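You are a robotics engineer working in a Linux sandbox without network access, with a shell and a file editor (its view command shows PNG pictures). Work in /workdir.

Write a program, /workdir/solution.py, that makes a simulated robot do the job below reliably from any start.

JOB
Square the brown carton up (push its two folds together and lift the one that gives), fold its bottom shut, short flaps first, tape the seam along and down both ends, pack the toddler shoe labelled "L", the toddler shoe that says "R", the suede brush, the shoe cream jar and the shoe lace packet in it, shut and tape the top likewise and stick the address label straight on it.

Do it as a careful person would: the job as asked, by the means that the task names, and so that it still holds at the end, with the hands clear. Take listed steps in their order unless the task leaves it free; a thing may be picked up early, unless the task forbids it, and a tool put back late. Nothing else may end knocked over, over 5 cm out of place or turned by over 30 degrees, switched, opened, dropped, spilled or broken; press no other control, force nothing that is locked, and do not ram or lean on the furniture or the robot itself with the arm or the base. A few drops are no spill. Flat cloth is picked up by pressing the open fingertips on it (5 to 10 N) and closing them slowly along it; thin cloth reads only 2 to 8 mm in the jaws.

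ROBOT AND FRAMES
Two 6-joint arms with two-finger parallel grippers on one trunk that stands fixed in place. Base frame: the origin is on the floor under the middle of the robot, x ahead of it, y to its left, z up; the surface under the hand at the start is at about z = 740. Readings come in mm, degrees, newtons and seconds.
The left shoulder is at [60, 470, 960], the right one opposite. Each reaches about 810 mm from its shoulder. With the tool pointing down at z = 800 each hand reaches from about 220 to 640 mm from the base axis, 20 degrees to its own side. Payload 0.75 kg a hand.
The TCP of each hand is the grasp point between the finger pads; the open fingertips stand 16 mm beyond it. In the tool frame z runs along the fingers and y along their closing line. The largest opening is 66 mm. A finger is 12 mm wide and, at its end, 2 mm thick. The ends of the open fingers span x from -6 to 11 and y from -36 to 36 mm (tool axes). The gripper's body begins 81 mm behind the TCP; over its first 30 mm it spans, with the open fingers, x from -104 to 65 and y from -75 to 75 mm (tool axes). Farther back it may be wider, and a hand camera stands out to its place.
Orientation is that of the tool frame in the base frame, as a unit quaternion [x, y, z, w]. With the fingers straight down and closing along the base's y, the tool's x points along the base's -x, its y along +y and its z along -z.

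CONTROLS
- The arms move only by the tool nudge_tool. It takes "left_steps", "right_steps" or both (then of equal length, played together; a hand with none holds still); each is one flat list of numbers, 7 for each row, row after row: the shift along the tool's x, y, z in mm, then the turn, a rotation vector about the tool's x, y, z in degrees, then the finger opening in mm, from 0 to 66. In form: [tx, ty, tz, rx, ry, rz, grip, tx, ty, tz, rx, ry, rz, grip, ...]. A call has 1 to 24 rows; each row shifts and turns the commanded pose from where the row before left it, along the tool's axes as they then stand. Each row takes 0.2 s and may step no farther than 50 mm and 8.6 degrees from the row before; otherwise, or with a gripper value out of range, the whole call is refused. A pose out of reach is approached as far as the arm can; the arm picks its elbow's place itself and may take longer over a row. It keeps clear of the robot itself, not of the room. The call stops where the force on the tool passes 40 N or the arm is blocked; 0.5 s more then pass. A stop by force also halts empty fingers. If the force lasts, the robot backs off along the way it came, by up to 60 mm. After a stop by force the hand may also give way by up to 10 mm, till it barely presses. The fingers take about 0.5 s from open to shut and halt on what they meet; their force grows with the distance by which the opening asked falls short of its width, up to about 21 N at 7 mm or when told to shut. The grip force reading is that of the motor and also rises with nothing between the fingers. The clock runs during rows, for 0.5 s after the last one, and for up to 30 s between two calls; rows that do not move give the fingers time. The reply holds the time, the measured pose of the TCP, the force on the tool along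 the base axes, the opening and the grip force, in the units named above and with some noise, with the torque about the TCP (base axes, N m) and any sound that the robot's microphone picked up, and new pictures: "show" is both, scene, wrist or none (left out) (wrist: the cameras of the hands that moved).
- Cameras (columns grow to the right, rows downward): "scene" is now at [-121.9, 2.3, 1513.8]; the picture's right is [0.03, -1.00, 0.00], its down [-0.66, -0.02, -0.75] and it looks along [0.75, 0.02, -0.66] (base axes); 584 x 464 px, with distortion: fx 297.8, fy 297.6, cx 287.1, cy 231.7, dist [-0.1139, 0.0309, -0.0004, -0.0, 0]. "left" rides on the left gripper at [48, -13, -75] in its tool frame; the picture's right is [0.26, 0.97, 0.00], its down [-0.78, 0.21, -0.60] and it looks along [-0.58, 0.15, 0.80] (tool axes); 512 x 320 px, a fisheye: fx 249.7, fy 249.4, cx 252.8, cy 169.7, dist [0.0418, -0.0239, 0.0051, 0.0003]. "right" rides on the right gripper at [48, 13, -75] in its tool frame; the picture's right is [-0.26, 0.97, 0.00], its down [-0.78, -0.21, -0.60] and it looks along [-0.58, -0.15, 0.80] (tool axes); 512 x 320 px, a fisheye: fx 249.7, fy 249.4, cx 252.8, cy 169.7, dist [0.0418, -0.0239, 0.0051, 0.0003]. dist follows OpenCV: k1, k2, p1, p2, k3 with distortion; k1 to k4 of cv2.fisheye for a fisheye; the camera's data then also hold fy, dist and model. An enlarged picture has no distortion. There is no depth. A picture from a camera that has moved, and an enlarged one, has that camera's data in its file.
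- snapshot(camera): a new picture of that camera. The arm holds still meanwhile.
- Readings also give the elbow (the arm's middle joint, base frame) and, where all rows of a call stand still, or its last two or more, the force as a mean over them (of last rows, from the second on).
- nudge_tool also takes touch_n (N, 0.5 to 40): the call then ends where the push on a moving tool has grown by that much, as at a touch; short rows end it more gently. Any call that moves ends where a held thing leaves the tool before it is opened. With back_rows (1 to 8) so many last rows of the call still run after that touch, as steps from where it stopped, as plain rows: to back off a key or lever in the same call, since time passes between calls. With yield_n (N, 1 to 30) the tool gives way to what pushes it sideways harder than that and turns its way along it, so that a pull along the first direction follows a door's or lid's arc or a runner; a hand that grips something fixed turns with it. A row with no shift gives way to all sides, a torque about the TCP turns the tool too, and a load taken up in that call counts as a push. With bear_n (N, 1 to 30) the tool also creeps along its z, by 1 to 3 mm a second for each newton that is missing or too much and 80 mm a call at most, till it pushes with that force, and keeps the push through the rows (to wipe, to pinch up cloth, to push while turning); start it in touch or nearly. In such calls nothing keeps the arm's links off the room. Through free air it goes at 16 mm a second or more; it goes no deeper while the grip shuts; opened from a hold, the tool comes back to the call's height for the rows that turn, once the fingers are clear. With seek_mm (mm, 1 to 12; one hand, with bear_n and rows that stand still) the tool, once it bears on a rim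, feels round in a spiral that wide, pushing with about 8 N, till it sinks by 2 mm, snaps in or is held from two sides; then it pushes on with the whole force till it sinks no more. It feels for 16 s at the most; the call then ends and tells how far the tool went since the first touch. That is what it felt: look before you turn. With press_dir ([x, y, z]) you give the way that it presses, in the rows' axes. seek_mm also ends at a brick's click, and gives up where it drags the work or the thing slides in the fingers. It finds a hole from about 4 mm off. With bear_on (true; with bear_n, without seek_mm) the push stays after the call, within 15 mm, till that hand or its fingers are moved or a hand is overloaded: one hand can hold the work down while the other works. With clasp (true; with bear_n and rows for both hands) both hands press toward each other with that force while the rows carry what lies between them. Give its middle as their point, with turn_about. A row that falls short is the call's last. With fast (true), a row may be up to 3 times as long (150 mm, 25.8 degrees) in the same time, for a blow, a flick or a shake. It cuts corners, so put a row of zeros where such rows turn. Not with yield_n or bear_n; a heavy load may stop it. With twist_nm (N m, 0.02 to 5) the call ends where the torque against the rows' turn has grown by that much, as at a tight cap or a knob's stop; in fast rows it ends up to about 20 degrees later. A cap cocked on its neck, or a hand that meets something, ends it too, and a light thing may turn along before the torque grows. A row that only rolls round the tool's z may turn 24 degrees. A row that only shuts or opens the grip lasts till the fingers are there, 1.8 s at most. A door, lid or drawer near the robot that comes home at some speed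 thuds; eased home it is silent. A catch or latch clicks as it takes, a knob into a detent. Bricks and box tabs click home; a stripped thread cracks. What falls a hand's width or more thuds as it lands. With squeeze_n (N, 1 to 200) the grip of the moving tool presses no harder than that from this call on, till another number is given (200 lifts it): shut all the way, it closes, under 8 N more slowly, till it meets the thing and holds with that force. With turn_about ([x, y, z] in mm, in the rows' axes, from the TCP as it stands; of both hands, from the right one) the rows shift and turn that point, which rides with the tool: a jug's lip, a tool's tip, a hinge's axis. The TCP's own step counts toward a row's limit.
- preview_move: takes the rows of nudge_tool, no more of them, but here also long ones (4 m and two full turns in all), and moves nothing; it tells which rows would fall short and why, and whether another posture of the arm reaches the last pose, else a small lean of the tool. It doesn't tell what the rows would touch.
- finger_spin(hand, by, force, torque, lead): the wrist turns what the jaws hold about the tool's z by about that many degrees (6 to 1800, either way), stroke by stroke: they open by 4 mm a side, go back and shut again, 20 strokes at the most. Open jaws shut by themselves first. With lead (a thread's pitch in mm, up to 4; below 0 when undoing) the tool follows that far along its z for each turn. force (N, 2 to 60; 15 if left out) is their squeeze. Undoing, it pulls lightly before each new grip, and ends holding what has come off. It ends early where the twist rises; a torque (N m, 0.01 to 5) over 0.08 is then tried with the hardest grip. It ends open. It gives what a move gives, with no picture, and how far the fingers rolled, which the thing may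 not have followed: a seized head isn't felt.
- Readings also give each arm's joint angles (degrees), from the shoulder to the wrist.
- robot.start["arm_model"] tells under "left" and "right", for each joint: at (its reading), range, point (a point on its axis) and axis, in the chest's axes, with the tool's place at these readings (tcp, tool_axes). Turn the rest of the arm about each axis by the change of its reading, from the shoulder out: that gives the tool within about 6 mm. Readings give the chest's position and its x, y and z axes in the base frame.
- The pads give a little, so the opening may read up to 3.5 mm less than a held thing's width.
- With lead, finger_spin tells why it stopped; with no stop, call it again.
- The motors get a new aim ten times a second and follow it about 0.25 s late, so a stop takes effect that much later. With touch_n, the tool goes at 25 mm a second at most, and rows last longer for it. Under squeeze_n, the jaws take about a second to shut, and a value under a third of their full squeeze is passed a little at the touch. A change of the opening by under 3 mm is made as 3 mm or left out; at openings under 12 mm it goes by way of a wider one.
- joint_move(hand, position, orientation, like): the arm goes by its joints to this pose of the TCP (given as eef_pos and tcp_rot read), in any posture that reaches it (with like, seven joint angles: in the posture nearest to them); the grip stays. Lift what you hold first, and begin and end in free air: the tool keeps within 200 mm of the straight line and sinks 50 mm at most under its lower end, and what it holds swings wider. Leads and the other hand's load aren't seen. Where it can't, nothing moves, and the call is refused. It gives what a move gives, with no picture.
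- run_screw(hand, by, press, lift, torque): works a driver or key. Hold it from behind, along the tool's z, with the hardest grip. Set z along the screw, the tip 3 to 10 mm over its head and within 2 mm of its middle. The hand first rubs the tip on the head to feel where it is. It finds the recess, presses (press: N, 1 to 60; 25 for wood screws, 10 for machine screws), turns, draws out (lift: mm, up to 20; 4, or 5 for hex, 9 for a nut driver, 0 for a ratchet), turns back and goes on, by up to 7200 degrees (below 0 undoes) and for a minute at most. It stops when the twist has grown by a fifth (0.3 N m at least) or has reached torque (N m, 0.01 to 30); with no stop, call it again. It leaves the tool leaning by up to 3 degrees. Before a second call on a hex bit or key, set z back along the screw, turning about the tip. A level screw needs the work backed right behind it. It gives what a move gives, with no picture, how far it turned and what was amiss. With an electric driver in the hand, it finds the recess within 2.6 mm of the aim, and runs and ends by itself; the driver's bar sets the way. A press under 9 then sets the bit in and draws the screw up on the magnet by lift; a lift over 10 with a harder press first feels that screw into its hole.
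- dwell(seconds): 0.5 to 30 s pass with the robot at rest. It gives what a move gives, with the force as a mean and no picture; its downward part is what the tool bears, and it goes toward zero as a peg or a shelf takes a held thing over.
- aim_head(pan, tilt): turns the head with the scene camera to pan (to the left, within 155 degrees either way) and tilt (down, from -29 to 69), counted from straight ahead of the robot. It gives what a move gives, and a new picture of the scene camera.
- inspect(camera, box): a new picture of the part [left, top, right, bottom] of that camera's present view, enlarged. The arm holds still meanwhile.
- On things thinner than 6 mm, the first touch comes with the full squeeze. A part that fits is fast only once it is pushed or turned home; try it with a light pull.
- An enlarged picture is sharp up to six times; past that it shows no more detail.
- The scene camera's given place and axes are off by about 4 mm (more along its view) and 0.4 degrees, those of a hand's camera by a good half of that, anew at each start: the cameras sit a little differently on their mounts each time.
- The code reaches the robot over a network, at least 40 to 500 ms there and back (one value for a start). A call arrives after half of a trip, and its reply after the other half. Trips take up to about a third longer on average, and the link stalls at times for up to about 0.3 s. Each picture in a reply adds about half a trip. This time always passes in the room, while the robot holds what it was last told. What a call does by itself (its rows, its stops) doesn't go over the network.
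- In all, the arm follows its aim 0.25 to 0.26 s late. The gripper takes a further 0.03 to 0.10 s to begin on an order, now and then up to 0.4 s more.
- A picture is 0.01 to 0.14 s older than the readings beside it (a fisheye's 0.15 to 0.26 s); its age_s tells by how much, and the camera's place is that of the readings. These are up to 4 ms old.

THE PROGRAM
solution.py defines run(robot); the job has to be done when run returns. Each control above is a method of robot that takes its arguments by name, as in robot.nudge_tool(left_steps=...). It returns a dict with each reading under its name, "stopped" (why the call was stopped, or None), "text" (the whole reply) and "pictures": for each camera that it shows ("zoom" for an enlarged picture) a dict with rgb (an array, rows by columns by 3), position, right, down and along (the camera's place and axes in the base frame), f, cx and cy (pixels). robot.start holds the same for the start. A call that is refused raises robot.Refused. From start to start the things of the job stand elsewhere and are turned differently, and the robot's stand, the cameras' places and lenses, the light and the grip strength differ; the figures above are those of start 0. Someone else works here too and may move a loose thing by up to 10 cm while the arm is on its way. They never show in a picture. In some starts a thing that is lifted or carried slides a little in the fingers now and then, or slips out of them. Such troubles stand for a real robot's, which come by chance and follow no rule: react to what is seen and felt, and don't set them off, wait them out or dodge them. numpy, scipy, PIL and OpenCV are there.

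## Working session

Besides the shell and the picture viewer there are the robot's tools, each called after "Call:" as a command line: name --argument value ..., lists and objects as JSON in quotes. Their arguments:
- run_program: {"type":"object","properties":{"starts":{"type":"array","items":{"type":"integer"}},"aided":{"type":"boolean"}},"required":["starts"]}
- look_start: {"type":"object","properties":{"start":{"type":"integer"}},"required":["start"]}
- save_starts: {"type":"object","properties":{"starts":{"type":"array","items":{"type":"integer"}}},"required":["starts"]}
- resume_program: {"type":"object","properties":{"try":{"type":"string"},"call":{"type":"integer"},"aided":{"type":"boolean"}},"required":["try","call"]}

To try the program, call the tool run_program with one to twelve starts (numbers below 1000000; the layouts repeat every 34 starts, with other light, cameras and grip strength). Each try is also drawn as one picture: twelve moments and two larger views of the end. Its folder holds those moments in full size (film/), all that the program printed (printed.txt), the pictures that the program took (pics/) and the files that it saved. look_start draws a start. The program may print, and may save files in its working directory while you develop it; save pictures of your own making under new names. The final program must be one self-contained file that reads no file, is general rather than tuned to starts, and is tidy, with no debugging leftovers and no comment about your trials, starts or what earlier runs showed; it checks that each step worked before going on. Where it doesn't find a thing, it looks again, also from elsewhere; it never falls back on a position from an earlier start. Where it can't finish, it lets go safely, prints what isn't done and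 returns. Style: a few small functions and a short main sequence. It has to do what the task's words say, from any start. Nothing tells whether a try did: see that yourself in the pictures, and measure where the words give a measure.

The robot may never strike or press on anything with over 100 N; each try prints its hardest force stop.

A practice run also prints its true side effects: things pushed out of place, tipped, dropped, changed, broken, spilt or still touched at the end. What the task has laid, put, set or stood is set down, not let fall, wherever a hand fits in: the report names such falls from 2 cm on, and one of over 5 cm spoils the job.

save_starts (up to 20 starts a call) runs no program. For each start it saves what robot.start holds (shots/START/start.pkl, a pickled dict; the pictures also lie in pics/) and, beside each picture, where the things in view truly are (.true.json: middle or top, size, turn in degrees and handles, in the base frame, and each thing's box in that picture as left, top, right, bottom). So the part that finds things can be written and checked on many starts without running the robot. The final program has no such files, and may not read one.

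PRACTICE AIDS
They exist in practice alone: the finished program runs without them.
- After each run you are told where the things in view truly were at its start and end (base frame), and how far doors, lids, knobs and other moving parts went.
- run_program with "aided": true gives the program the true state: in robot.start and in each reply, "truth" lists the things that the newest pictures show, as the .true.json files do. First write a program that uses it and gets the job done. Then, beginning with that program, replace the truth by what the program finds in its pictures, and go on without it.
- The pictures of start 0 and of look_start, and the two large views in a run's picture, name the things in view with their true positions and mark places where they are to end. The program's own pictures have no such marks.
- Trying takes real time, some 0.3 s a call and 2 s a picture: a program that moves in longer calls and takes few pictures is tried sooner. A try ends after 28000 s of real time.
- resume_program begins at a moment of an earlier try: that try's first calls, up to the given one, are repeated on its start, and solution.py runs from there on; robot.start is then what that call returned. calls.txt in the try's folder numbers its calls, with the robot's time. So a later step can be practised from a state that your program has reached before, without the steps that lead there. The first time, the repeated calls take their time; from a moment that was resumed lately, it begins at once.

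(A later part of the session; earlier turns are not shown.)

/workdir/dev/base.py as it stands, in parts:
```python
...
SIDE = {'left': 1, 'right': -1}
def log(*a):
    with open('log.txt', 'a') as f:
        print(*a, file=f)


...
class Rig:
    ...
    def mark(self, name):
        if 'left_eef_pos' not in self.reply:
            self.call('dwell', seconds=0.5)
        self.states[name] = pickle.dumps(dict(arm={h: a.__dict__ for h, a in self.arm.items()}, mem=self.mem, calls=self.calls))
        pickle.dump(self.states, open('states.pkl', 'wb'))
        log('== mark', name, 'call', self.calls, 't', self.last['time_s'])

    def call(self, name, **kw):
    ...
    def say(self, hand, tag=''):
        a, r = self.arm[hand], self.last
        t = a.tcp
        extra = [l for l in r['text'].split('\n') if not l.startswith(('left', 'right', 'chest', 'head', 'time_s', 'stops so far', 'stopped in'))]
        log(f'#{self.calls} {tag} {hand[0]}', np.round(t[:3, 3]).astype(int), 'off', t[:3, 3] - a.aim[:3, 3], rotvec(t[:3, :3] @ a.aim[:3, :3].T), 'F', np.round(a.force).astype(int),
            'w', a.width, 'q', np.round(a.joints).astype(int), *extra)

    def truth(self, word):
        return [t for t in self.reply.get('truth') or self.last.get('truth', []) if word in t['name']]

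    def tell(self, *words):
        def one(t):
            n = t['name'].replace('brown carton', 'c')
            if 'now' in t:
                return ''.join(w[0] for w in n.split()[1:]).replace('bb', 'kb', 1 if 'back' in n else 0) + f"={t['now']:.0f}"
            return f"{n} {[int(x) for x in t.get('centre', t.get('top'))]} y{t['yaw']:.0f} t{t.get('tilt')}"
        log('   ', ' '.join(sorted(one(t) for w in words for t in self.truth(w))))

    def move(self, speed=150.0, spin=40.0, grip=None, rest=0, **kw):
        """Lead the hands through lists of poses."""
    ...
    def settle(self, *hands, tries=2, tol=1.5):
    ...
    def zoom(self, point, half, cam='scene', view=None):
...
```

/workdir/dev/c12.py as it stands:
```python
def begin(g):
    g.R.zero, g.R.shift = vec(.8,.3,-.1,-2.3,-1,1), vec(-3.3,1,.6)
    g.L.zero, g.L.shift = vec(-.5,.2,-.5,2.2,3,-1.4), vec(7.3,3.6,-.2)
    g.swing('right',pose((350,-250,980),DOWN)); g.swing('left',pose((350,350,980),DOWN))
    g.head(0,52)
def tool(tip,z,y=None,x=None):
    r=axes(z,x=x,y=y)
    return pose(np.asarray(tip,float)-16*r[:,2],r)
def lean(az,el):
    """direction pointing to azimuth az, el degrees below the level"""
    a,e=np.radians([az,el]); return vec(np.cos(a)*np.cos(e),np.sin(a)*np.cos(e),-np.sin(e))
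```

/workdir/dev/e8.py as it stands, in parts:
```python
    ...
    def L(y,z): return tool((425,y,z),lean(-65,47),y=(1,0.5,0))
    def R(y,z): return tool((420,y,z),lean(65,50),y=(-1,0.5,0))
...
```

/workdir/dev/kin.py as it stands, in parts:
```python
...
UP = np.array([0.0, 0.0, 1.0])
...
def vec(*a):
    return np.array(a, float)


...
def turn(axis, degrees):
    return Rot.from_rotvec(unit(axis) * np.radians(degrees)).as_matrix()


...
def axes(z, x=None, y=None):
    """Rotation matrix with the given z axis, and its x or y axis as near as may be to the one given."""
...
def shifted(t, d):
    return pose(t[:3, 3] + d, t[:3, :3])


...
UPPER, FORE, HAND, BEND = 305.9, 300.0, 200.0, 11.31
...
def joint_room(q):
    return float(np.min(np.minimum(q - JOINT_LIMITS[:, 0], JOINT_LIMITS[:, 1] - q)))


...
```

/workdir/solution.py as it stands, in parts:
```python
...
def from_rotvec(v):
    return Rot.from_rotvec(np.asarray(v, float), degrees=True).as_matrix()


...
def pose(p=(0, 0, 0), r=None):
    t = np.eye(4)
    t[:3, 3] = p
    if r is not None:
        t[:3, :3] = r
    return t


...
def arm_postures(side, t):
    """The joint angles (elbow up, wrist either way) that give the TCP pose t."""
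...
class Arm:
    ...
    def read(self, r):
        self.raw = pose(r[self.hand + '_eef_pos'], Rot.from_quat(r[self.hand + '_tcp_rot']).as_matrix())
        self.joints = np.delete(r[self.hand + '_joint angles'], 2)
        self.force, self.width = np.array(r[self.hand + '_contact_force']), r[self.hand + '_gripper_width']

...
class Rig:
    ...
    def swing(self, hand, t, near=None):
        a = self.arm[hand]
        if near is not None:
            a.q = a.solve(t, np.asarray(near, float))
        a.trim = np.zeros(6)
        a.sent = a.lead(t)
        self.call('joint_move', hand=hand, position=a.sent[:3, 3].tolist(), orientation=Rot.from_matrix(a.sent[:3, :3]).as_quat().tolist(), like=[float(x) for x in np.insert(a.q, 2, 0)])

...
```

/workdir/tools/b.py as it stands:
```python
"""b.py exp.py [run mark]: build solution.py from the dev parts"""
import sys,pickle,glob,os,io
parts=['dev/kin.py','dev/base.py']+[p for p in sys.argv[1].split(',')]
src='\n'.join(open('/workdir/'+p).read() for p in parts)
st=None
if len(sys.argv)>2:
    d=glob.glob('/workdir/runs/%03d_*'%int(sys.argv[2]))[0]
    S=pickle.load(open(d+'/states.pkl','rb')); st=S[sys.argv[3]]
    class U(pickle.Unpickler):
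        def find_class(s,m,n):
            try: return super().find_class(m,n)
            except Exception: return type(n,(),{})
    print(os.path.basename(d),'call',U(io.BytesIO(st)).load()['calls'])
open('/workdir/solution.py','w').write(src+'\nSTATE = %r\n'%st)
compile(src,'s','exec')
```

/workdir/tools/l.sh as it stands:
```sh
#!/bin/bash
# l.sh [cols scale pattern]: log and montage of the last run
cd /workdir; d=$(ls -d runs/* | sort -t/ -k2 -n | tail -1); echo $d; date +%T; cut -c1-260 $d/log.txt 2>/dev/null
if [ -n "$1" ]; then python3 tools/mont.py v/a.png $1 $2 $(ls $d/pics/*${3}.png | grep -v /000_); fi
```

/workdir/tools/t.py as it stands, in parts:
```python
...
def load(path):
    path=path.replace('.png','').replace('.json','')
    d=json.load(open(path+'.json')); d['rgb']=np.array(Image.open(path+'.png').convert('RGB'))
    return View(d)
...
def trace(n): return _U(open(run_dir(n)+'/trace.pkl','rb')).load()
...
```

View /workdir/start0/pics/000_scene.png

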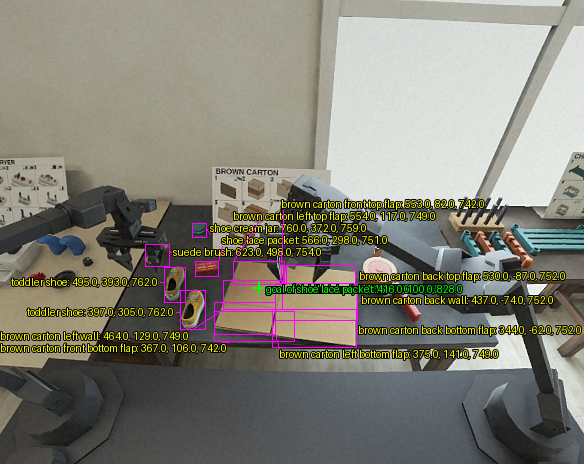

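```bash
cd /workdir; ls runs/002_start1/pics runs/004_start7/pics runs/013_start12/pics runs/013_start12; cat runs/013_start12/log.txt | cut -c1-330
```

```text
runs/002_start1/pics:
000_left.json
000_left.png
000_right.json
000_right.png
000_scene.json
000_scene.png

runs/004_start7/pics:
000_left.json
000_left.png
000_right.json
000_right.png
000_scene.json
000_scene.png
004_scene.json
004_scene.png
005_zoom.json
005_zoom.png
006_zoom.json
006_zoom.png
007_zoom.json
007_zoom.png
008_zoom.json
008_zoom.png
009_zoom.json
009_zoom.png
010_zoom.json
010_zoom.png
011_zoom.json
011_zoom.png
012_zoom.json
012_zoom.png

runs/013_start12:
calls.txt
film
film.png
log.txt
pics
printed.txt
solution.py
states.pkl
trace.pkl

runs/013_start12/pics:
000_left.json
000_left.png
000_right.json
000_right.png
000_scene.json
000_scene.png
003_scene.json
003_scene.png
011_zoom.json
011_zoom.png
016_zoom.json
016_zoom.png
022_zoom.json
022_zoom.png
#5 STOP stopped in row 9 (right hand): the force on the tool passed its limit at 40 N (the reading l [418 239 758] off [-2.5  2.9  2.3] [ 0.4  0.3 -0.2] F [-2  2  3] w 0.0 q [  21   31  128  109   27 -147]
#5 STOP stopped in row 9 (right hand): the force on the tool passed its limit at 40 N (the reading r [ 412 -211  758] off [-3.4 -3.5  1.5] [-0.8  0.6  0.1] F [2 2 1] w 0.8 q [  25   31  123  107   26 -139]
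#5  l [418 239 758] off [0. 0. 0.] [0. 0. 0.] F [-2  2  3] w 0.0 q [  21   31  128  109   27 -147]
#5  r [ 412 -211  758] off [0. 0. 0.] [0. 0. 0.] F [2 2 1] w 0.8 q [  25   31  123  107   26 -139]
#6  l [422 234 758] off [1.5 3.6 3.2] [ 0.2 -0.2  0.4] F [-9  8 11] w 0.0 q [  22   32  127  111   27 -148]
#6  r [ 417 -200  758] off [ 1.1 -2.7  2.4] [-0.2 -0.2 -0.1] F [-6 -7  7] w 0.0 q [  26   32  122  110   25 -140]
    bw=178 c [441, 101, 742] y-90 t0 c inside [397, 101, 828] y-90 tNone fbf=0 ftf=0 kbf=0 lbf=0 ltf=0 lw=2
== mark folds call 6 t 11.9
#7 10 r [ 420 -198  775] off [ 4.3 -6.5 -1. ] [-0.6 -0.2 -1.1] F [ 5 -4 -7] w 0.0 q [  26   29  122  104   24 -133]
    bw=178 c [442, 102, 746] y-90 t2 c inside [398, 105, 833] y-90 tNone fbf=0 ftf=0 kbf=0 lbf=0 ltf=0 lw=2
#8 25 r [ 422 -194  815] off [  5.9 -15.7  -4.2] [-1.2  0.  -2.1] F [  0 -15  -3] w 0.0 q [  27   23  121   87   22 -113]
    bw=178 c [443, 103, 758] y-89 t8 c inside [399, 114, 844] y-89 tNone fbf=0 ftf=0 kbf=0 lbf=0 ltf=0 lw=2
#10 50 r [ 421 -142  883] off [ 5.8 -8.8  4.8] [-0.1 -1.2 -1.3] F [ 0 -7  0] w 0.0 q [ 34  16 114  58  22 -77]
    bw=130 c [444, 100, 742] y-89 t0 c inside [399, 100, 828] y-89 tNone fbf=0 ftf=0 kbf=0 lbf=0 ltf=0 lw=50 rbf=-0
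#11 75 r [420 -67 922] off [ 3.9 -0.6  9.3] [ 0.6 -1.2 -0.6] F [-6 -8  6] w 0.0 q [ 42  19 101  36  25 -48]
    bw=101 c [443, 99, 742] y-90 t0 c inside [398, 98, 828] y-90 tNone fbf=0 ftf=0 kbf=0 lbf=0 ltf=0 lw=79 rbf=-0
#12 90 r [426 -35 926] off [ 10.4 -12.3   7.5] [ 0.  -1.2 -1.2] F [ -8 -20   7] w 0.0 q [ 45  24  93  27  28 -37]
    btf=0 bw=90 c [448, 97, 742] y-89 t0 c inside [403, 97, 829] y-89 tNone fbf=0 kbf=0 lbf=0 ltf=0 lw=90 rbf=-0
== mark sq90 call 14 t 24.7
    bw=151 c [443, 101, 742] y-91 t0 c inside [399, 102, 828] y-91 tNone fbf=1 kbf=0 lbf=0 ltf=0 lw=29 rbf=-0 rw=29
    bw=153 c [442, 98, 742] y-91 t0 c inside [398, 99, 828] y-91 tNone fbf=1 kbf=0 lbf=0 ltf=0 lw=27 rbf=-0 rw=27
== mark end call 18 t 35.1
```

```bash
cd /workdir; python3 tools/mont.py v/a.png 4 0.5 runs/004_start7/pics/0{05,06,07,08,09,10,11,12}_zoom.png; cat tools/mont.py
```

```text
import sys
from PIL import Image, ImageDraw
def mont(files,out,cols=2,scale=1.0):
    ims=[Image.open(f).convert('RGB') for f in files]
    ims=[i.resize((int(i.width*scale),int(i.height*scale)),Image.LANCZOS) for i in ims]
    w=max(i.width for i in ims);h=max(i.height for i in ims)
    rows=(len(ims)+cols-1)//cols
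    M=Image.new('RGB',(w*cols,h*rows))
    for k,(i,f) in enumerate(zip(ims,files)):
        M.paste(i,((k%cols)*w,(k//cols)*h))
        d=ImageDraw.Draw(M); t=f.split('/')[-1][:-4]
        d.rectangle([(k%cols)*w,(k//cols)*h,(k%cols)*w+6*len(t)+4,(k//cols)*h+12],fill=(0,0,0))
        d.text(((k%cols)*w+2,(k//cols)*h),t,fill=(255,255,0))
    M.save(out)
if __name__=='__main__':
    mont(sys.argv[4:],sys.argv[1],int(sys.argv[2]),float(sys.argv[3]))
```

View /workdir/v/a.png

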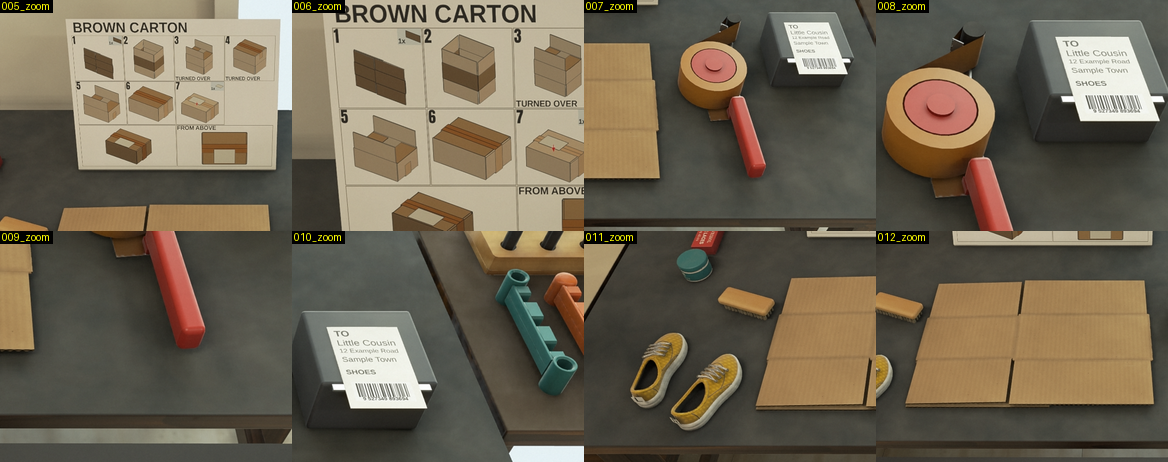

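```bash
cd /workdir; cat > dev/e9.py <<'E'
def main(g):
    g.move(right=shifted(g.R.aim,vec(0,-8,0)),speed=60,rest=1); g.say('right'); g.tell('carton')
    g.call('dwell',seconds=25); g.tell('carton')
    T=g.L.aim
    for d in (10,25,50):
        g.move(left=shifted(T,vec(0,d,0)),speed=30,rest=3); g.say('right',d); g.tell('carton')
    g.move(right=shifted(g.R.aim,vec(0,-120,0)),speed=60,rest=3); g.tell('carton')
    g.call('dwell',seconds=5); g.tell('carton')
    log(g.truth('carton'))
    g.zoom(vec(430,50,820),220)
E
python3 tools/b.py dev/c12.py,dev/e9.py 13 sq90
```

```text
013_start12 call 14
```

Call:
resume_program --try "013_start12" --call 14 --aided true

```text
start 12: the program ran to its end; ended at 69 s after 9 calls; force stops 1, the hardest at 40 N; side effects: none; picture: runs/014_start12/film.png
truly, at the start (base frame, mm): brown carton middle [441.0, 100.0, 742.0], turned -90.0 degrees; toddler shoe middle [371.0, 385.0, 762.0], turned 0.0 degrees; brown carton inside top [396.0, 100.0, 828.0], turned -90.0 degrees; toddler shoe middle [669.0, 396.0, 762.0], turned -71.0 degrees; suede brush middle [504.0, 267.0, 754.0], turned -34.0 degrees; shoe cream jar middle [558.0, 453.0, 759.0], turned -73.0 degrees; shoe lace packet middle [606.0, 263.0, 751.0], turned -88.0 degrees; address label middle [511.0, -450.0, 815.0], turned -90.0 degrees; brown carton back bottom flap middle [347.0, -70.0, 752.0], turned to 0.0 degrees (shut 90.0, open 0.0); brown carton back wall middle [441.0, -70.0, 752.0], turned to 178.0 degrees (shut 90.0, open 0.0); brown carton front bottom flap middle [347.0, 100.0, 742.0], turned to 0.0 degrees (shut 90.0, open 0.0); brown carton back top flap middle [535.0, -70.0, 752.0], turned to 0.0 degrees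 (shut 90.0, open 0.0); brown carton left bottom flap middle [351.0, 135.0, 749.0], turned to 0.0 degrees (shut 90.0, open 0.0); brown carton left wall middle [441.0, 135.0, 749.0], turned to 2.0 degrees (shut 90.0, open 0.0); red tape gun middle [455.0, -298.0, 769.0], turned 5.0 degrees; brown carton front top flap middle [535.0, 100.0, 742.0], turned to 0.0 degrees (shut 90.0, open 0.0)
truly, at the end (base frame, mm): brown carton middle [443.0, 116.0, 742.0], turned -93.0 degrees; toddler shoe middle [371.0, 385.0, 762.0], turned 0.0 degrees; brown carton inside top [399.0, 119.0, 828.0], turned -93.0 degrees; toddler shoe middle [669.0, 396.0, 762.0], turned -71.0 degrees; suede brush middle [504.0, 270.0, 754.0], turned -31.0 degrees; shoe cream jar middle [558.0, 453.0, 759.0], turned -73.0 degrees; shoe lace packet middle [606.0, 263.0, 751.0], turned -88.0 degrees; address label middle [511.0, -450.0, 815.0], turned -90.0 degrees; brown carton left wall middle [446.0, 166.0, 792.0], turned to 33.1 degrees (shut 90.0, open 0.0); brown carton left bottom flap middle [356.0, 171.0, 792.0], turned to 0.0 degrees (shut 90.0, open 0.0); brown carton back wall middle [435.0, -26.0, 839.0], turned to 146.9 degrees (shut 90.0, open 0.0); brown carton right wall middle [432.0, -76.0, 789.0], turned to 33.1 degrees (shut 90.0, open 0.0); brown carton left top flap middle [536.0, 161.0, 792.0], turned to 0.0 degrees (shut 90.0, open 0.0); brown carton right bottom flap middle [343.0, -70.0, 788.0], turned to -0.0 degrees (shut 90.0, open 0.0); brown carton back bottom flap middle [342.0, -20.0, 839.0], turned to 0.0 degrees (shut 90.0, open 0.0); brown carton front bottom flap middle [349.0, 122.0, 743.0], turned to 1.2 degrees (shut 90.0, open 0.0)
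truly, parts that move: brown carton back bottom flap turns from 90 (shut) to 0 (open) degrees: 0 at the start, 0 to 0 on the way, 0 at the end; brown carton back wall turns from 90 (shut) to 0 (open) degrees: 178 at the start, 89.9 to 178 on the way, 146.9 at the end; brown carton front bottom flap turns from 90 (shut) to 0 (open) degrees: 0 at the start, 0 to 1.2 on the way, 1.2 at the end; brown carton back top flap turns from 90 (shut) to 0 (open) degrees: 0 at the start, 0 to 0 on the way, 0 at the end; brown carton left bottom flap turns from 90 (shut) to 0 (open) degrees: 0 at the start, 0 to 0 on the way, 0 at the end; brown carton left wall turns from 90 (shut) to 0 (open) degrees: 2 at the start, 2 to 90.1 on the way, 33.1 at the end; brown carton front top flap turns from 90 (shut) to 0 (open) degrees: 0 at the start, 0 to 0.2 on the way, 0.2 at the end; brown carton left top flap turns from 90 (shut) to 0 (open) degrees: 0 at the start, 0 to 0 on the way, 0 at the end
```

```bash
cd /workdir; tools/l.sh; tail -2 runs/014*/log.txt
```

```text
runs/014_start12
21:17:42
#15  r [423 -36 926] off [ 6.9 -5.7  8. ] [ 0.4 -1.5 -0.8] F [7 2 3] w 0.0 q [ 45  23  94  28  27 -38]
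    btf=0 bw=90 c [448, 98, 743] y-89 t1 c inside [402, 97, 829] y-89 tNone fbf=1 ftf=0 kbf=0 lbf=0 ltf=0 lw=90
    btf=0 bw=91 c [447, 97, 743] y-90 t1 c inside [401, 97, 829] y-90 tNone fbf=1 ftf=0 kbf=0 lbf=0 ltf=0 lw=89
#17 10 r [418 -35 927] off [ 2.2 -4.9  8.3] [ 0.3 -1.1 -0.2] F [ 2  0 -1] w 0.0 q [ 45  23  94  29  27 -39]
    btf=0 bw=91 c [446, 99, 743] y-90 t1 c inside [400, 100, 829] y-90 tNone fbf=1 ftf=0 kbf=0 lbf=0 ltf=0 lw=89
#18 25 r [417 -35 927] off [ 1.1 -4.3  8.4] [ 0.2 -1.1 -0. ] F [1 0 0] w 0.0 q [ 46  23  94  29  27 -39]
    btf=0 bw=95 c [443, 111, 742] y-93 t0 c inside [398, 113, 828] y-93 tNone fbf=1 ftf=0 kbf=0 lbf=0 ltf=0 lw=85
#19 50 r [417 -34 927] off [ 0.9 -4.2  8.4] [ 0.2 -1.1 -0.1] F [0 0 0] w 0.0 q [ 46  22  94  29  27 -39]
    btf=0 bw=95 c [442, 111, 742] y-93 t0 c inside [398, 113, 828] y-93 tNone fbf=1 ftf=0 kbf=0 lbf=0 ltf=0 lw=85
    btf=0 bw=147 c [443, 116, 742] y-93 t0 c inside [399, 119, 828] y-93 tNone fbf=1 ftf=0 kbf=0 lbf=0 ltf=0 lw=33
    btf=0 bw=147 c [443, 116, 742] y-93 t0 c inside [399, 119, 828] y-93 tNone fbf=1 ftf=0 kbf=0 lbf=0 ltf=0 lw=33
[{'name': 'brown carton', 'centre': [443.0, 116.0, 742.0], 'size': [240.0, 101.0, 4.0], 'yaw': -93.0, 'tilt': 0, 'foot_top_z': [740.0, 743.0]}, {'name': 'brown carton inside', 'top': [399.0, 119.0, 828.0], 'size': [228.0, 158.0], 'yaw': -93.0}, {'name': 'brown
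== mark end call 23 t 68.5
[{'name': 'brown carton', 'centre': [443.0, 116.0, 742.0], 'size': [240.0, 101.0, 4.0], 'yaw': -93.0, 'tilt': 0, 'foot_top_z': [740.0, 743.0]}, {'name': 'brown carton inside', 'top': [399.0, 119.0, 828.0], 'size': [228.0, 158.0], 'yaw': -93.0}, {'name': 'brown carton left wall', 'centre': [446.0, 166.0, 792.0], 'moves': 'turns', 'axis': [-1.0, 0.06, 0.0], 'pivot': [442.0, 94.0, 837.0], 'now': 33.1, 'shut_open': [90.0, 0.0]}, {'name': 'brown carton left bottom flap', 'centre': [356.0, 171.0, 792.0], 'handles': [[320.0, 150.0, 807.0]], 'moves': 'turns', 'axis': [-0.05, -0.84, 0.55], 'pivot': [399.0, 169.0, 792.0], 'now': 0.0, 'shut_open': [90.0, 0.0]}, {'name': 'brown carton back wall', 'centre': [435.0, -26.0, 839.0], 'moves': 'turns', 'axis': [-1.0, 0.06, 0.0], 'pivot': [429.0, -145.0, 837.0], 'now': 146.9, 'shut_open': [90.0, 0.0]}, {'name': 'brown carton left top flap', 'centre': [536.0, 161.0, 792.0], 'handles': [[570.0, 159.0, 792.0]], 'moves': 'turns', 'axis': [0.05, 0.84, -0.55], 'pivot': [493.0, 164.0, 792.0], 'now': 0.0, 'shut_open': [90.0, 0.0]}, {'name': 'brown carton back bottom flap', 'centre': [342.0, -20.0, 839.0], 'handles': [[305.0, -57.0, 839.0]], 'moves': 'turns', 'axis': [-0.06, -1.0, 0.0], 'pivot': [385.0, -23.0, 839.0], 'now': 0.0, 'shut_open': [90.0, 0.0]}, {'name': 'brown carton front bottom flap', 'centre': [349.0, 122.0, 743.0], 'handles': [[317.0, 162.0, 743.0]], 'moves': 'turns', 'axis': [0.06, 1.0, 0.0], 'pivot': [393.0, 119.0, 742.0], 'now': 1.2, 'shut_open': [90.0, 0.0]}, {'name': 'brown carton back top flap', 'centre': [529.0, -31.0, 839.0], 'handles': [[564.0, -33.0, 839.0]], 'moves': 'turns', 'axis': [0.06, 1.0, 0.0], 'pivot': [486.0, -28.0, 839.0], 'now': 0.0, 'shut_open': [90.0, 0.0]}, {'name': 'brown carton front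 top flap', 'centre': [537.0, 111.0, 742.0], 'handles': [[571.0, 109.0, 742.0]], 'moves': 'turns', 'axis': [-0.06, -1.0, 0.0], 'pivot': [494.0, 114.0, 742.0], 'now': 0.2, 'shut_open': [90.0, 0.0]}]
== mark end call 23 t 68.5
```

```bash
cd /workdir; cat > dev/e10.py <<'E'
def main(g):
    g.move(right=shifted(g.R.aim,vec(0,-8,0)),speed=60,rest=1)
    T=g.L.aim
    P=lambda z: tool((445,70,z),lean(-80,60),y=(1,0,0))
    g.move(left=[shifted(T,vec(0,25,60)),tool((445,270,960),lean(-80,60),y=(1,0,0)),P(950)],rest=1); g.tell('carton'); g.settle('left')
    g.move(left=P(906),speed=30,rest=2); g.say('left'); g.tell('carton')
    g.move(right=shifted(g.R.aim,vec(0,-80,0)),speed=60,rest=2); g.tell('carton')
    g.mark('held')
    c=[t for t in g.truth('right bottom flap')][0]; log(c)
    H=np.array(c['pivot']); H[2]=835
    def F(a,r=55):
        d=vec(-np.cos(np.radians(a)),np.sin(np.radians(a)),0); n=vec(-np.sin(np.radians(a)),-np.cos(np.radians(a)),0)
        return tool(H+r*d+4*n,lean(np.interp(a,[0,90,160],[70,20,-10]),15),x=(0,0,-1))
    g.move(right=[tool((350,-110,900),lean(70,30),x=(0,0,-1)),F(-25)],rest=1); g.settle('right'); g.say('right')
    g.move(right=[F(a) for a in range(-20,91,10)],speed=80,rest=2); g.say('right'); g.tell('carton')
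    g.zoom(vec(400,70,830),200)
    g.move(right=[F(a) for a in range(80,-11,-10)],speed=80,rest=5); g.say('right'); g.tell('carton')
    g.move(right=[F(a) for a in range(0,141,10)],speed=80,rest=2); g.say('right'); g.tell('carton')
    g.mark('over')
    g.move(right=[F(a) for a in range(130,19,-10)],speed=80,rest=5); g.say('right'); g.tell('carton')
    g.zoom(vec(400,70,830),200)
    g.move(left=P(950),speed=60,rest=5); g.tell('carton')
    g.zoom(vec(400,70,830),200)
E
python3 tools/b.py dev/c12.py,dev/e10.py 13 sq90
```

```text
013_start12 call 14
```

Call:
resume_program --try "013_start12" --call 14 --aided true

```text
start 12: the program crashed; ended at 42 s after 8 calls; force stops 0; side effects: pc carton back is still touched; picture: runs/015_start12/film.png
truly, at the start (base frame, mm): brown carton middle [441.0, 100.0, 742.0], turned -90.0 degrees; toddler shoe middle [371.0, 385.0, 762.0], turned 0.0 degrees; brown carton inside top [396.0, 100.0, 828.0], turned -90.0 degrees; toddler shoe middle [669.0, 396.0, 762.0], turned -71.0 degrees; suede brush middle [504.0, 267.0, 754.0], turned -34.0 degrees; shoe cream jar middle [558.0, 453.0, 759.0], turned -73.0 degrees; shoe lace packet middle [606.0, 263.0, 751.0], turned -88.0 degrees; address label middle [511.0, -450.0, 815.0], turned -90.0 degrees; brown carton back bottom flap middle [347.0, -70.0, 752.0], turned to 0.0 degrees (shut 90.0, open 0.0); brown carton back wall middle [441.0, -70.0, 752.0], turned to 178.0 degrees (shut 90.0, open 0.0); brown carton front bottom flap middle [347.0, 100.0, 742.0], turned to 0.0 degrees (shut 90.0, open 0.0); brown carton back top flap middle [535.0, -70.0, 752.0], turned to 0.0 degrees (shut 90.0, open 0.0); brown carton left bottom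 flap middle [351.0, 135.0, 749.0], turned to 0.0 degrees (shut 90.0, open 0.0); brown carton left wall middle [441.0, 135.0, 749.0], turned to 2.0 degrees (shut 90.0, open 0.0); red tape gun middle [455.0, -298.0, 769.0], turned 5.0 degrees; brown carton front top flap middle [535.0, 100.0, 742.0], turned to 0.0 degrees (shut 90.0, open 0.0)
truly, at the end (base frame, mm): brown carton middle [446.0, 108.0, 742.0], turned -91.0 degrees; toddler shoe middle [371.0, 385.0, 762.0], turned 0.0 degrees; toddler shoe middle [669.0, 396.0, 762.0], turned -71.0 degrees; suede brush middle [504.0, 269.0, 754.0], turned -32.0 degrees; shoe cream jar middle [558.0, 453.0, 759.0], turned -73.0 degrees; shoe lace packet middle [606.0, 263.0, 751.0], turned -88.0 degrees; address label middle [511.0, -450.0, 815.0], turned -90.0 degrees; brown carton back wall middle [445.0, 91.0, 915.0], turned to 95.6 degrees (shut 90.0, open 0.0); brown carton right bottom flap middle [353.0, -21.0, 828.0], turned to -0.0 degrees (shut 90.0, open 0.0); brown carton back bottom flap middle [351.0, 93.0, 915.0], turned to 0.0 degrees (shut 90.0, open 0.0); brown carton back top flap middle [539.0, 89.0, 915.0], turned to 0.0 degrees (shut 90.0, open 0.0); brown carton right wall middle [443.0, -23.0, 828.0], turned to 84.4 degrees (shut 90.0, open 0.0); brown carton right top flap middle [533.0, -24.0, 828.0], turned to -0.0 degrees (shut 90.0, open 0.0); brown carton left wall middle [448.0, 221.0, 828.0], turned to 84.4 degrees (shut 90.0, open 0.0); brown carton front bottom flap middle [352.0, 109.0, 743.0], turned to 1.2 degrees (shut 90.0, open 0.0); brown carton left bottom flap middle [358.0, 223.0, 828.0], turned to 0.0 degrees (shut 90.0, open 0.0)
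truly, parts that move: brown carton back bottom flap turns from 90 (shut) to 0 (open) degrees: 0 at the start, 0 to 0 on the way, 0 at the end; brown carton back wall turns from 90 (shut) to 0 (open) degrees: 178 at the start, 89.9 to 178 on the way, 95.6 at the end; brown carton front bottom flap turns from 90 (shut) to 0 (open) degrees: 0 at the start, 0 to 1.2 on the way, 1.2 at the end; brown carton back top flap turns from 90 (shut) to 0 (open) degrees: 0 at the start, 0 to 0 on the way, 0 at the end; brown carton left bottom flap turns from 90 (shut) to 0 (open) degrees: 0 at the start, 0 to 0 on the way, 0 at the end; brown carton left wall turns from 90 (shut) to 0 (open) degrees: 2 at the start, 2 to 90.1 on the way, 84.4 at the end; brown carton front top flap turns from 90 (shut) to 0 (open) degrees: 0 at the start, 0 to 0 on the way, 0 at the end; brown carton right wall turns from 90 (shut) to 0 (open) degrees: 90.1 at the start, 84.4 to 90.1 on the way, 84.4 at the end
Traceback (most recent call last):
  File "solution.py", line 349, in run
    main(g)
    ~~~~^^^
  File "solution.py", line 380, in main
    g.move(right=[F(a) for a in range(-20,91,10)],speed=80,rest=2); g.say('right'); g.tell('carton')
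    ~~~~~~^^^^^^^^^^^^^^^^^^^^^^^^^^^^^^^^^^^^^^^^^^^^^^^^^^^^^^^^
  File "solution.py", line 293, in move
    c = a.lead(s[h])
  File "solution.py", line 208, in lead
    raise RuntimeError(f'{self.hand} out of reach {t[:3,3]} {q}')
RuntimeError: right out of reach [334.5 -29.3 839.1] [  53.    34.9  124.   169.6   55.5 -176.3]
```

```bash
cd /workdir; tools/l.sh 3 0.6 zoom
```

```text
runs/015_start12
21:19:51
    btf=0 bw=90 c [448, 98, 743] y-90 t2 kbf=0 lbf=0 ltf=0 lw=90 rbf=-0 rtf=-0 rw=90
#18  l [443  74 934] off [-0.4 -3.6 14.1] [-1.4 -0.8  0.1] F [-2  3 17] w 0.0 q [ 40  25  85  24  45 -62]
    btf=0 bw=95 c [446, 107, 742] y-91 t0 kbf=0 lbf=0 ltf=0 lw=85 rbf=-0 rtf=-0 rw=85
    btf=0 bw=95 c [446, 107, 742] y-91 t0 kbf=0 lbf=0 ltf=0 lw=85 rbf=-0 rtf=-0 rw=85
== mark held call 19 t 36.7
{'name': 'brown carton right bottom flap', 'centre': [353.0, -21.0, 828.0], 'handles': [[319.0, -17.0, 801.0]], 'moves': 'turns', 'axis': [0.0, 0.09, -1.0], 'pivot': [396.0, -21.0, 828.0], 'now': -0.0, 'shut_open': [90.0, 0.0]}
#22  r [342 -61 840] off [-0.1  1.3  0.9] [ 0.3 -0.2  0.1] F [2 2 0] w 0.0 q [  45   34  127  154   59 -172]
== mark end call 22 t 41.7ls: cannot access 'runs/015_start12/pics/*zoom.png': No such file or directory
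Traceback (most recent call last):
  File "/workdir/tools/mont.py", line 16, in <module>
    mont(sys.argv[4:],sys.argv[1],int(sys.argv[2]),float(sys.argv[3]))
    ~~~~^^^^^^^^^^^^^^^^^^^^^^^^^^^^^^^^^^^^^^^^^^^^^^^^^^^^^^^^^^^^^^
  File "/workdir/tools/mont.py", line 6, in mont
    w=max(i.width for i in ims);h=max(i.height for i in ims)
ValueError: max() iterable argument is empty
```

```bash
cd /workdir; cat > tools/dry.py <<'E'
"""dry.py [run call]: run solution.py on a purely kinematic robot (reach check)"""
import sys,os,runpy,tempfile,pickle,copy
sys.path.insert(0,'/workdir/tools')
from t import *
class Fake:
    class Refused(Exception): pass
    def __init__(s,start):
        s.start=start; s.r=copy.deepcopy({k:v for k,v in start.items() if k!='pictures'}); s.pics=pickle.load(open('/workdir/shots/12/start.pkl','rb'))['pictures']
        s.T={h:pose(start[h+'_eef_pos'],Rot.from_quat(start[h+'_tcp_rot']).as_matrix()) for h in ('left','right')}
    def set(s,h,T,near=None):
        side=1 if h=='left' else -1
        near=np.delete(s.r[h+'_joint angles'] if near is None else near,2)
        qs=[near+(q-near+180)%360-180 for q in arm_postures(side,T)]
        s.T[h]=T
        if not qs: print('UNREACHABLE',h,T[:3,3]); return
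        q=min(qs,key=lambda q:abs(q-near).sum())
        if np.abs(q-near).max()>25: print('JUMP',h,near,q)
        s.r[h+'_joint angles']=list(np.insert(q,2,0)); s.r[h+'_eef_pos']=list(T[:3,3]); s.r[h+'_tcp_rot']=list(Rot.from_matrix(T[:3,:3]).as_quat())
    def out(s,**k):
        s.r['stopped']=None; s.r['text']=''
        return dict(copy.deepcopy(s.r),pictures=dict(s.pics,zoom=s.pics['scene']))
    def nudge_tool(s,**k):
        for h in ('left','right'):
            rows=np.reshape(k.get(h+'_steps',[]),(-1,7))
            for r in rows:
                s.set(h,s.T[h]@pose(r[:3],from_rotvec(r[3:6]))); s.r[h+'_gripper_width']=r[6]
        s.r['time_s']+=0.5+0.2*max(len(k.get(h+'_steps',[])) for h in ('left','right'))/7
        return s.out()
    def joint_move(s,hand,position,orientation,like):
        s.set(hand,pose(position,Rot.from_quat(orientation).as_matrix()),like); s.r['time_s']+=3; return s.out()
    def __getattr__(s,n): return lambda **k: s.out()
ns=runpy.run_path('/workdir/solution.py')
if len(sys.argv)>2:
    start=[t for t in trace(int(sys.argv[1])) if t['n']==int(sys.argv[2])][0]['r']
else:
    start=pickle.load(open('/workdir/shots/%s/start.pkl'%(sys.argv[1] if len(sys.argv)>1 else 12),'rb'))
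os.chdir(tempfile.mkdtemp())
try: ns['run'](Fake(start)); print('dry ok')
except Exception as e:
    import traceback; tb=traceback.extract_tb(e.__traceback__); print('DRY FAIL',repr(e),[ (f.lineno,f.line[:100]) for f in tb if 'solution' in f.filename][1:3])
if os.environ.get('V'): print(open('log.txt').read())
E
python3 - <<'E'
import re
s=open('/workdir/tools/b.py').read()
s=s.replace("    print(os.path.basename(d),'call',U(io.BytesIO(st)).load()['calls'])","    n=U(io.BytesIO(st)).load()['calls']; print(os.path.basename(d),'call',n)")
s+="os.system('python3 /workdir/tools/dry.py '+(f'{sys.argv[2]} {n}' if st else ''))\n"
open('/workdir/tools/b.py','w').write(s)
E
cat > dev/e11.py <<'E'
def main(g):
    P=lambda z: tool((445,70,z),lean(-80,60),y=(1,0,0))
    H=vec(396,-21,835)
    def F(a,r=55):
        d=vec(-np.cos(np.radians(a)),np.sin(np.radians(a)),0); n=vec(-np.sin(np.radians(a)),-np.cos(np.radians(a)),0)
        return tool(H+r*d+4*n,lean(np.interp(a,[0,90,160],[70,20,-10]),15),x=(0,0,-1))
    g.move(right=tool((380,-150,920),lean(65,50),y=(-1,0.5,0)))
    g.swing('right',tool((350,-150,900),lean(70,30),x=(0,0,1)),near=[45,34,127,-26,-59,-100]) if 0 else None
    def F(a,r=55):
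        d=vec(-np.cos(np.radians(a)),np.sin(np.radians(a)),0); n=vec(-np.sin(np.radians(a)),-np.cos(np.radians(a)),0)
        return tool(H+r*d+4*n,lean(np.interp(a,[0,90,160],[70,20,-5]),15),x=(0,0,-1))
    g.swing('right',shifted(F(-25),vec(0,-60,50)),near=[45,34,127,-26,-59,8])
    g.move(right=F(-25),rest=1); g.settle('right'); g.say('right')
    g.move(right=[F(a) for a in range(-20,91,10)],speed=80,rest=2); g.say('right'); g.tell('carton')
    g.zoom(vec(400,70,830),200)
    g.move(right=[F(a) for a in range(80,-11,-10)],speed=80,rest=5); g.say('right'); g.tell('carton')
    g.move(right=[F(a) for a in range(0,141,10)],speed=80,rest=2); g.say('right'); g.tell('carton')
    g.mark('over')
    g.move(right=[F(a) for a in range(130,19,-10)],speed=80,rest=5); g.say('right'); g.tell('carton')
    g.zoom(vec(400,70,830),200)
    g.move(left=P(950),speed=60,rest=5); g.tell('carton')
    g.zoom(vec(400,70,830),200)
E
python3 tools/b.py dev/c12.py,dev/e11.py 15 held
```

```text
dry ok
015_start12 call 19
```

Call:
resume_program --try "015_start12" --call 19 --aided true

```text
start 12: the program ran to its end; ended at 65 s after 14 calls; force stops 0; side effects: none; picture: runs/016_start12/film.png
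truly, at the start (base frame, mm): brown carton middle [441.0, 100.0, 742.0], turned -90.0 degrees; toddler shoe middle [371.0, 385.0, 762.0], turned 0.0 degrees; brown carton inside top [396.0, 100.0, 828.0], turned -90.0 degrees; toddler shoe middle [669.0, 396.0, 762.0], turned -71.0 degrees; suede brush middle [504.0, 267.0, 754.0], turned -34.0 degrees; shoe cream jar middle [558.0, 453.0, 759.0], turned -73.0 degrees; shoe lace packet middle [606.0, 263.0, 751.0], turned -88.0 degrees; address label middle [511.0, -450.0, 815.0], turned -90.0 degrees; brown carton back bottom flap middle [347.0, -70.0, 752.0], turned to 0.0 degrees (shut 90.0, open 0.0); brown carton back wall middle [441.0, -70.0, 752.0], turned to 178.0 degrees (shut 90.0, open 0.0); brown carton front bottom flap middle [347.0, 100.0, 742.0], turned to 0.0 degrees (shut 90.0, open 0.0); brown carton back top flap middle [535.0, -70.0, 752.0], turned to 0.0 degrees (shut 90.0, open 0.0); brown carton left bottom flap middle [351.0, 135.0, 749.0], turned to 0.0 degrees (shut 90.0, open 0.0); brown carton left wall middle [441.0, 135.0, 749.0], turned to 2.0 degrees (shut 90.0, open 0.0); red tape gun middle [455.0, -298.0, 769.0], turned 5.0 degrees; brown carton front top flap middle [535.0, 100.0, 742.0], turned to 0.0 degrees (shut 90.0, open 0.0)
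truly, at the end (base frame, mm): brown carton middle [455.0, 109.0, 742.0], turned -82.0 degrees; toddler shoe middle [371.0, 385.0, 762.0], turned 0.0 degrees; brown carton inside top [411.0, 102.0, 828.0], turned -82.0 degrees; toddler shoe middle [669.0, 396.0, 762.0], turned -71.0 degrees; suede brush middle [503.0, 280.0, 754.0], turned -23.0 degrees; shoe cream jar middle [558.0, 453.0, 759.0], turned -73.0 degrees; shoe lace packet middle [614.0, 265.0, 751.0], turned -77.0 degrees; address label middle [511.0, -450.0, 815.0], turned -90.0 degrees; brown carton back wall middle [456.0, 99.0, 915.0], turned to 93.3 degrees (shut 90.0, open 0.0); brown carton right bottom flap middle [399.0, 11.0, 830.0], turned to 59.7 degrees (shut 90.0, open 0.0); brown carton back bottom flap middle [363.0, 86.0, 916.0], turned to -1.4 degrees (shut 90.0, open 0.0); brown carton back top flap middle [549.0, 112.0, 915.0], turned to 0.0 degrees (shut 90.0, open 0.0); brown carton right wall middle [472.0, -17.0, 828.0], turned to 86.7 degrees (shut 90.0, open 0.0); brown carton front bottom flap middle [362.0, 96.0, 743.0], turned to 1.1 degrees (shut 90.0, open 0.0); brown carton right top flap middle [561.0, -5.0, 828.0], turned to -0.0 degrees (shut 90.0, open 0.0); brown carton left wall middle [439.0, 224.0, 829.0], turned to 86.7 degrees (shut 90.0, open 0.0)
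truly, parts that move: brown carton back bottom flap turns from 90 (shut) to 0 (open) degrees: 0 at the start, -5.5 to 0 on the way, -1.4 at the end; brown carton back wall turns from 90 (shut) to 0 (open) degrees: 178 at the start, 89.9 to 178 on the way, 93.3 at the end; brown carton front bottom flap turns from 90 (shut) to 0 (open) degrees: 0 at the start, 0 to 1.2 on the way, 1.1 at the end; brown carton back top flap turns from 90 (shut) to 0 (open) degrees: 0 at the start, 0 to 0 on the way, 0 at the end; brown carton left bottom flap turns from 90 (shut) to 0 (open) degrees: 0 at the start, 0 to 0 on the way, 0 at the end; brown carton left wall turns from 90 (shut) to 0 (open) degrees: 2 at the start, 2 to 90.1 on the way, 86.7 at the end; brown carton front top flap turns from 90 (shut) to 0 (open) degrees: 0 at the start, 0 to 0 on the way, 0 at the end; brown carton right wall turns from 90 (shut) to 0 (open) degrees: 90.1 at the start, 84.4 to 90.1 on the way, 86.7 at the end
```

```bash
cd /workdir; tools/l.sh 3 0.6 zoom
```

```text
runs/016_start12
21:22:24
#24  r [342 -62 834] off [-0.7  0.3 -4.9] [-0.4  0.6  0. ] F [-2 -3 -2] w 0.0 q [ 45  35 127 -26 -57   8]
#25  r [367  31 833] off [-10.4   1.9  -5.8] [-0.8  0.3  1. ] F [-13 -14   7] w 0.3 q [ 72  47  94  72 -54 -40]
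    btf=0 bw=94 c [455, 111, 742] y-94 t0 fbf=1 kbf=-5 lbf=0 lw=86 rbf=69 rtf=-0 rw=86
#27  r [334 -50 831] off [-3.  -0.8 -8.1] [-0.7  0.5 -0.1] F [ 3  5 -7] w 0.0 q [ 48  35 126 -22 -56   7]
    btf=0 bw=94 c [455, 111, 742] y-94 t0 fbf=1 kbf=-6 lbf=0 lw=86 rbf=68 rtf=-0 rw=86
#28  r [404  25 831] off [-16.    8.4  -8.2] [-0.9  0.4  2.1] F [-12  -6   4] w 0.0 q [ 71  55  76  90 -62 -53]
    btf=0 bw=92 c [459, 110, 742] y-82 t0 fbf=1 kbf=-1 lbf=0 lw=88 rbf=89 rtf=-0 rw=88
== mark over call 28 t 56.4
#29  r [333 -21 829] off [-1.5 -2.1 -9.9] [-0.9  0.9 -0. ] F [ 2  5 -7] w 0.0 q [ 57  36 122   1 -52   0]
    btf=0 bw=92 c [459, 109, 742] y-82 t0 fbf=1 kbf=-1 lbf=0 lw=88 rbf=89 rtf=-0 rw=88
    btf=0 bw=93 c [455, 109, 742] y-82 t0 fbf=1 kbf=-1 lbf=0 lw=87 rbf=60 rtf=-0 rw=87
== mark end call 33 t 65.2
```

View /workdir/v/a.png

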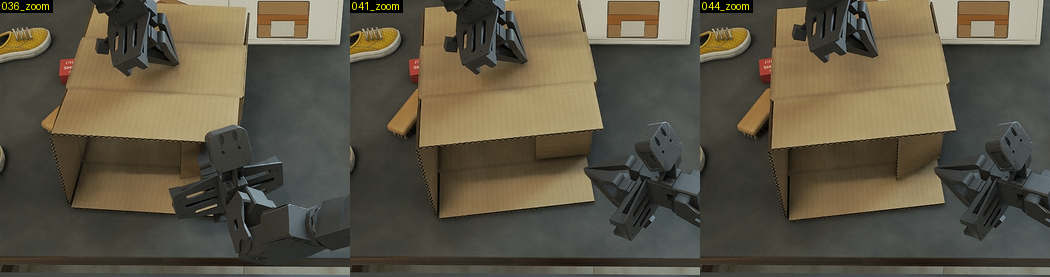

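```bash
cd /workdir
cat >> dev/kin.py <<'E'


def path_postures(side, poses):
    """For each wrist posture, the joint angles along the poses and the least room to a limit on the way, best first."""
    all_qs = [arm_postures(side, t) for t in poses]
    if not all(all_qs):
        return []
    found = []
    for q in all_qs[0]:
        track = []
        for qs in all_qs:
            q = min((q + (c - q + 180) % 360 - 180 for c in qs), key=lambda c, q=q: np.abs(c - q).sum())
            track.append(q)
        track = np.array(track)
        stretch = 2 * (track[:, 2].min() - BEND - 12)
        jump = 60 - np.abs(np.diff(track, axis=0)).max() if len(track) > 1 else 60
        found.append((min(joint_room(track), stretch, jump), track))
    return sorted(found, key=lambda f: -f[0])
E
cat > /tmp/r1.py <<'E'
import sys; sys.path.insert(0,'/workdir/tools')
from t import *
def tool(tip,z,y=None,x=None):
    r=axes(z,x=x,y=y); return pose(np.asarray(tip,float)-16*r[:,2],r)
def hand(K,s,psi,lean,flip=1):
    u=vec(np.sin(np.radians(psi)),0,np.cos(np.radians(psi))); l=np.radians(lean)
    return K@tool((0,s*120,0),-np.sin(l)*u-s*np.cos(l)*vec(0,1,0),x=-u*flip)
for lean in (25,35,45):
  for psi0 in (-70,-60,-45):
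    out=[]
    for c in ((350,-90),(350,110),(420,0),(490,-90),(490,110)):
      for yaw in (-15,15):
        K=pose((*c,880),turn(UP,yaw))
        m=[]
        for s in (1,-1):
            p=path_postures(s,[hand(K,s,psi0+a,lean) for a in range(0,91,10)])
            m.append(int(p[0][0]) if p else -99)
        out.append(m)
    print(lean,psi0,out)
E
python3 /tmp/r1.py
```

```text
25 -70 [[29, 18], [40, 24], [22, 39], [16, 27], [24, 38], [38, 24], [-2, 38], [33, 11], [10, 31], [36, -99]]
25 -60 [[26, 18], [41, 19], [18, 41], [16, 24], [19, 40], [40, 19], [-99, 38], [31, 6], [5, 29], [36, -99]]
25 -45 [[21, 19], [41, 13], [11, 40], [17, 19], [12, 40], [40, 12], [-99, 31], [27, -1], [-2, 25], [29, -99]]
35 -70 [[29, 17], [25, 26], [25, 22], [15, 27], [24, 33], [33, 24], [-99, 38], [22, 11], [10, 18], [38, -99]]
35 -60 [[25, 18], [25, 20], [19, 22], [15, 23], [17, 33], [33, 17], [-99, 38], [22, 3], [2, 18], [37, -99]]
35 -45 [[18, 19], [26, 11], [10, 23], [17, 16], [7, 33], [33, 7], [-99, 29], [23, -4], [-10, 19], [27, -99]]
45 -70 [[27, 16], [41, 27], [26, 25], [17, 26], [22, -3], [-3, 22], [-99, 23], [-21, 9], [8, -28], [25, -99]]
45 -60 [[23, 16], [45, 19], [18, 25], [17, 20], [13, -3], [-3, 13], [-99, 23], [-21, -2], [-2, -28], [25, -99]]
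45 -45 [[11, 17], [17, 8], [7, -30], [19, 10], [0, 3], [3, 0], [-99, 22], [21, -99], [-99, 19], [23, -99]]
```

```bash
cd /workdir; cat >> dev/c12.py <<'E'
def clasp_hand(s,psi,gap,point=(0,0,0),lean=35):
    u=vec(np.sin(np.radians(psi)),0,np.cos(np.radians(psi))); l=np.radians(lean)
    return tool(vec(*point)+vec(0,s*(120+gap),0),-np.sin(l)*u-s*np.cos(l)*vec(0,1,0),x=-u)
def go(g,hand,path,**kw):
    """joint move to the start of a path, in the posture that suits the whole path"""
    a=g.arm[hand]; p=path_postures(a.side,path)
    log('   room',hand,[int(x[0]) for x in p])
    g.swing(hand,path[0],near=p[0][1][0])
E
cat > dev/e12.py <<'E'
def main(g):
    K=pose((455.5,104,828),turn(UP,8))
    K1=pose((400,-40,915))
    Ks=[shifted(K,UP*40),K1]+[K1@pose(r=turn((0,1,0),a)) for a in range(10,91,10)]
    H=lambda s,gap: clasp_hand(s,-60,gap,(0,0,20))
    g.move(right=shifted(g.R.aim,vec(0,-120,130)),left=shifted(g.L.aim,vec(0,150,50)),grip=66)
    for h,s in SIDE.items():
        go(g,h,[shifted(K@H(s,25),UP*120),K@H(s,25)]+[k@H(s,0) for k in Ks])
    g.move(left=K@H(1,15),right=K@H(-1,15),rest=1); g.settle('left','right')
    g.move(left=K@H(1,-7),right=K@H(-1,-7),speed=30,rest=2); g.say('left'); g.say('right'); g.tell('carton')
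    g.mark('clasp')
    g.move(left=[k@H(1,-7) for k in Ks],right=[k@H(-1,-7) for k in Ks],speed=100,rest=2); g.say('left'); g.say('right'); g.tell('carton')
    g.zoom(vec(400,-40,880),250)
    k=shifted(Ks[-1],UP*-38)
    g.move(left=k@H(1,-7),right=k@H(-1,-7),speed=40,rest=2); g.say('left'); g.say('right'); g.tell('carton')
    g.mark('stood')
    g.move(left=k@H(1,30),right=k@H(-1,30),speed=40,rest=4); g.tell('carton')
    g.zoom(vec(400,-40,880),250)
E
python3 tools/b.py dev/c12.py,dev/e12.py 16 end
```

```text
dry ok
016_start12 call 33
```

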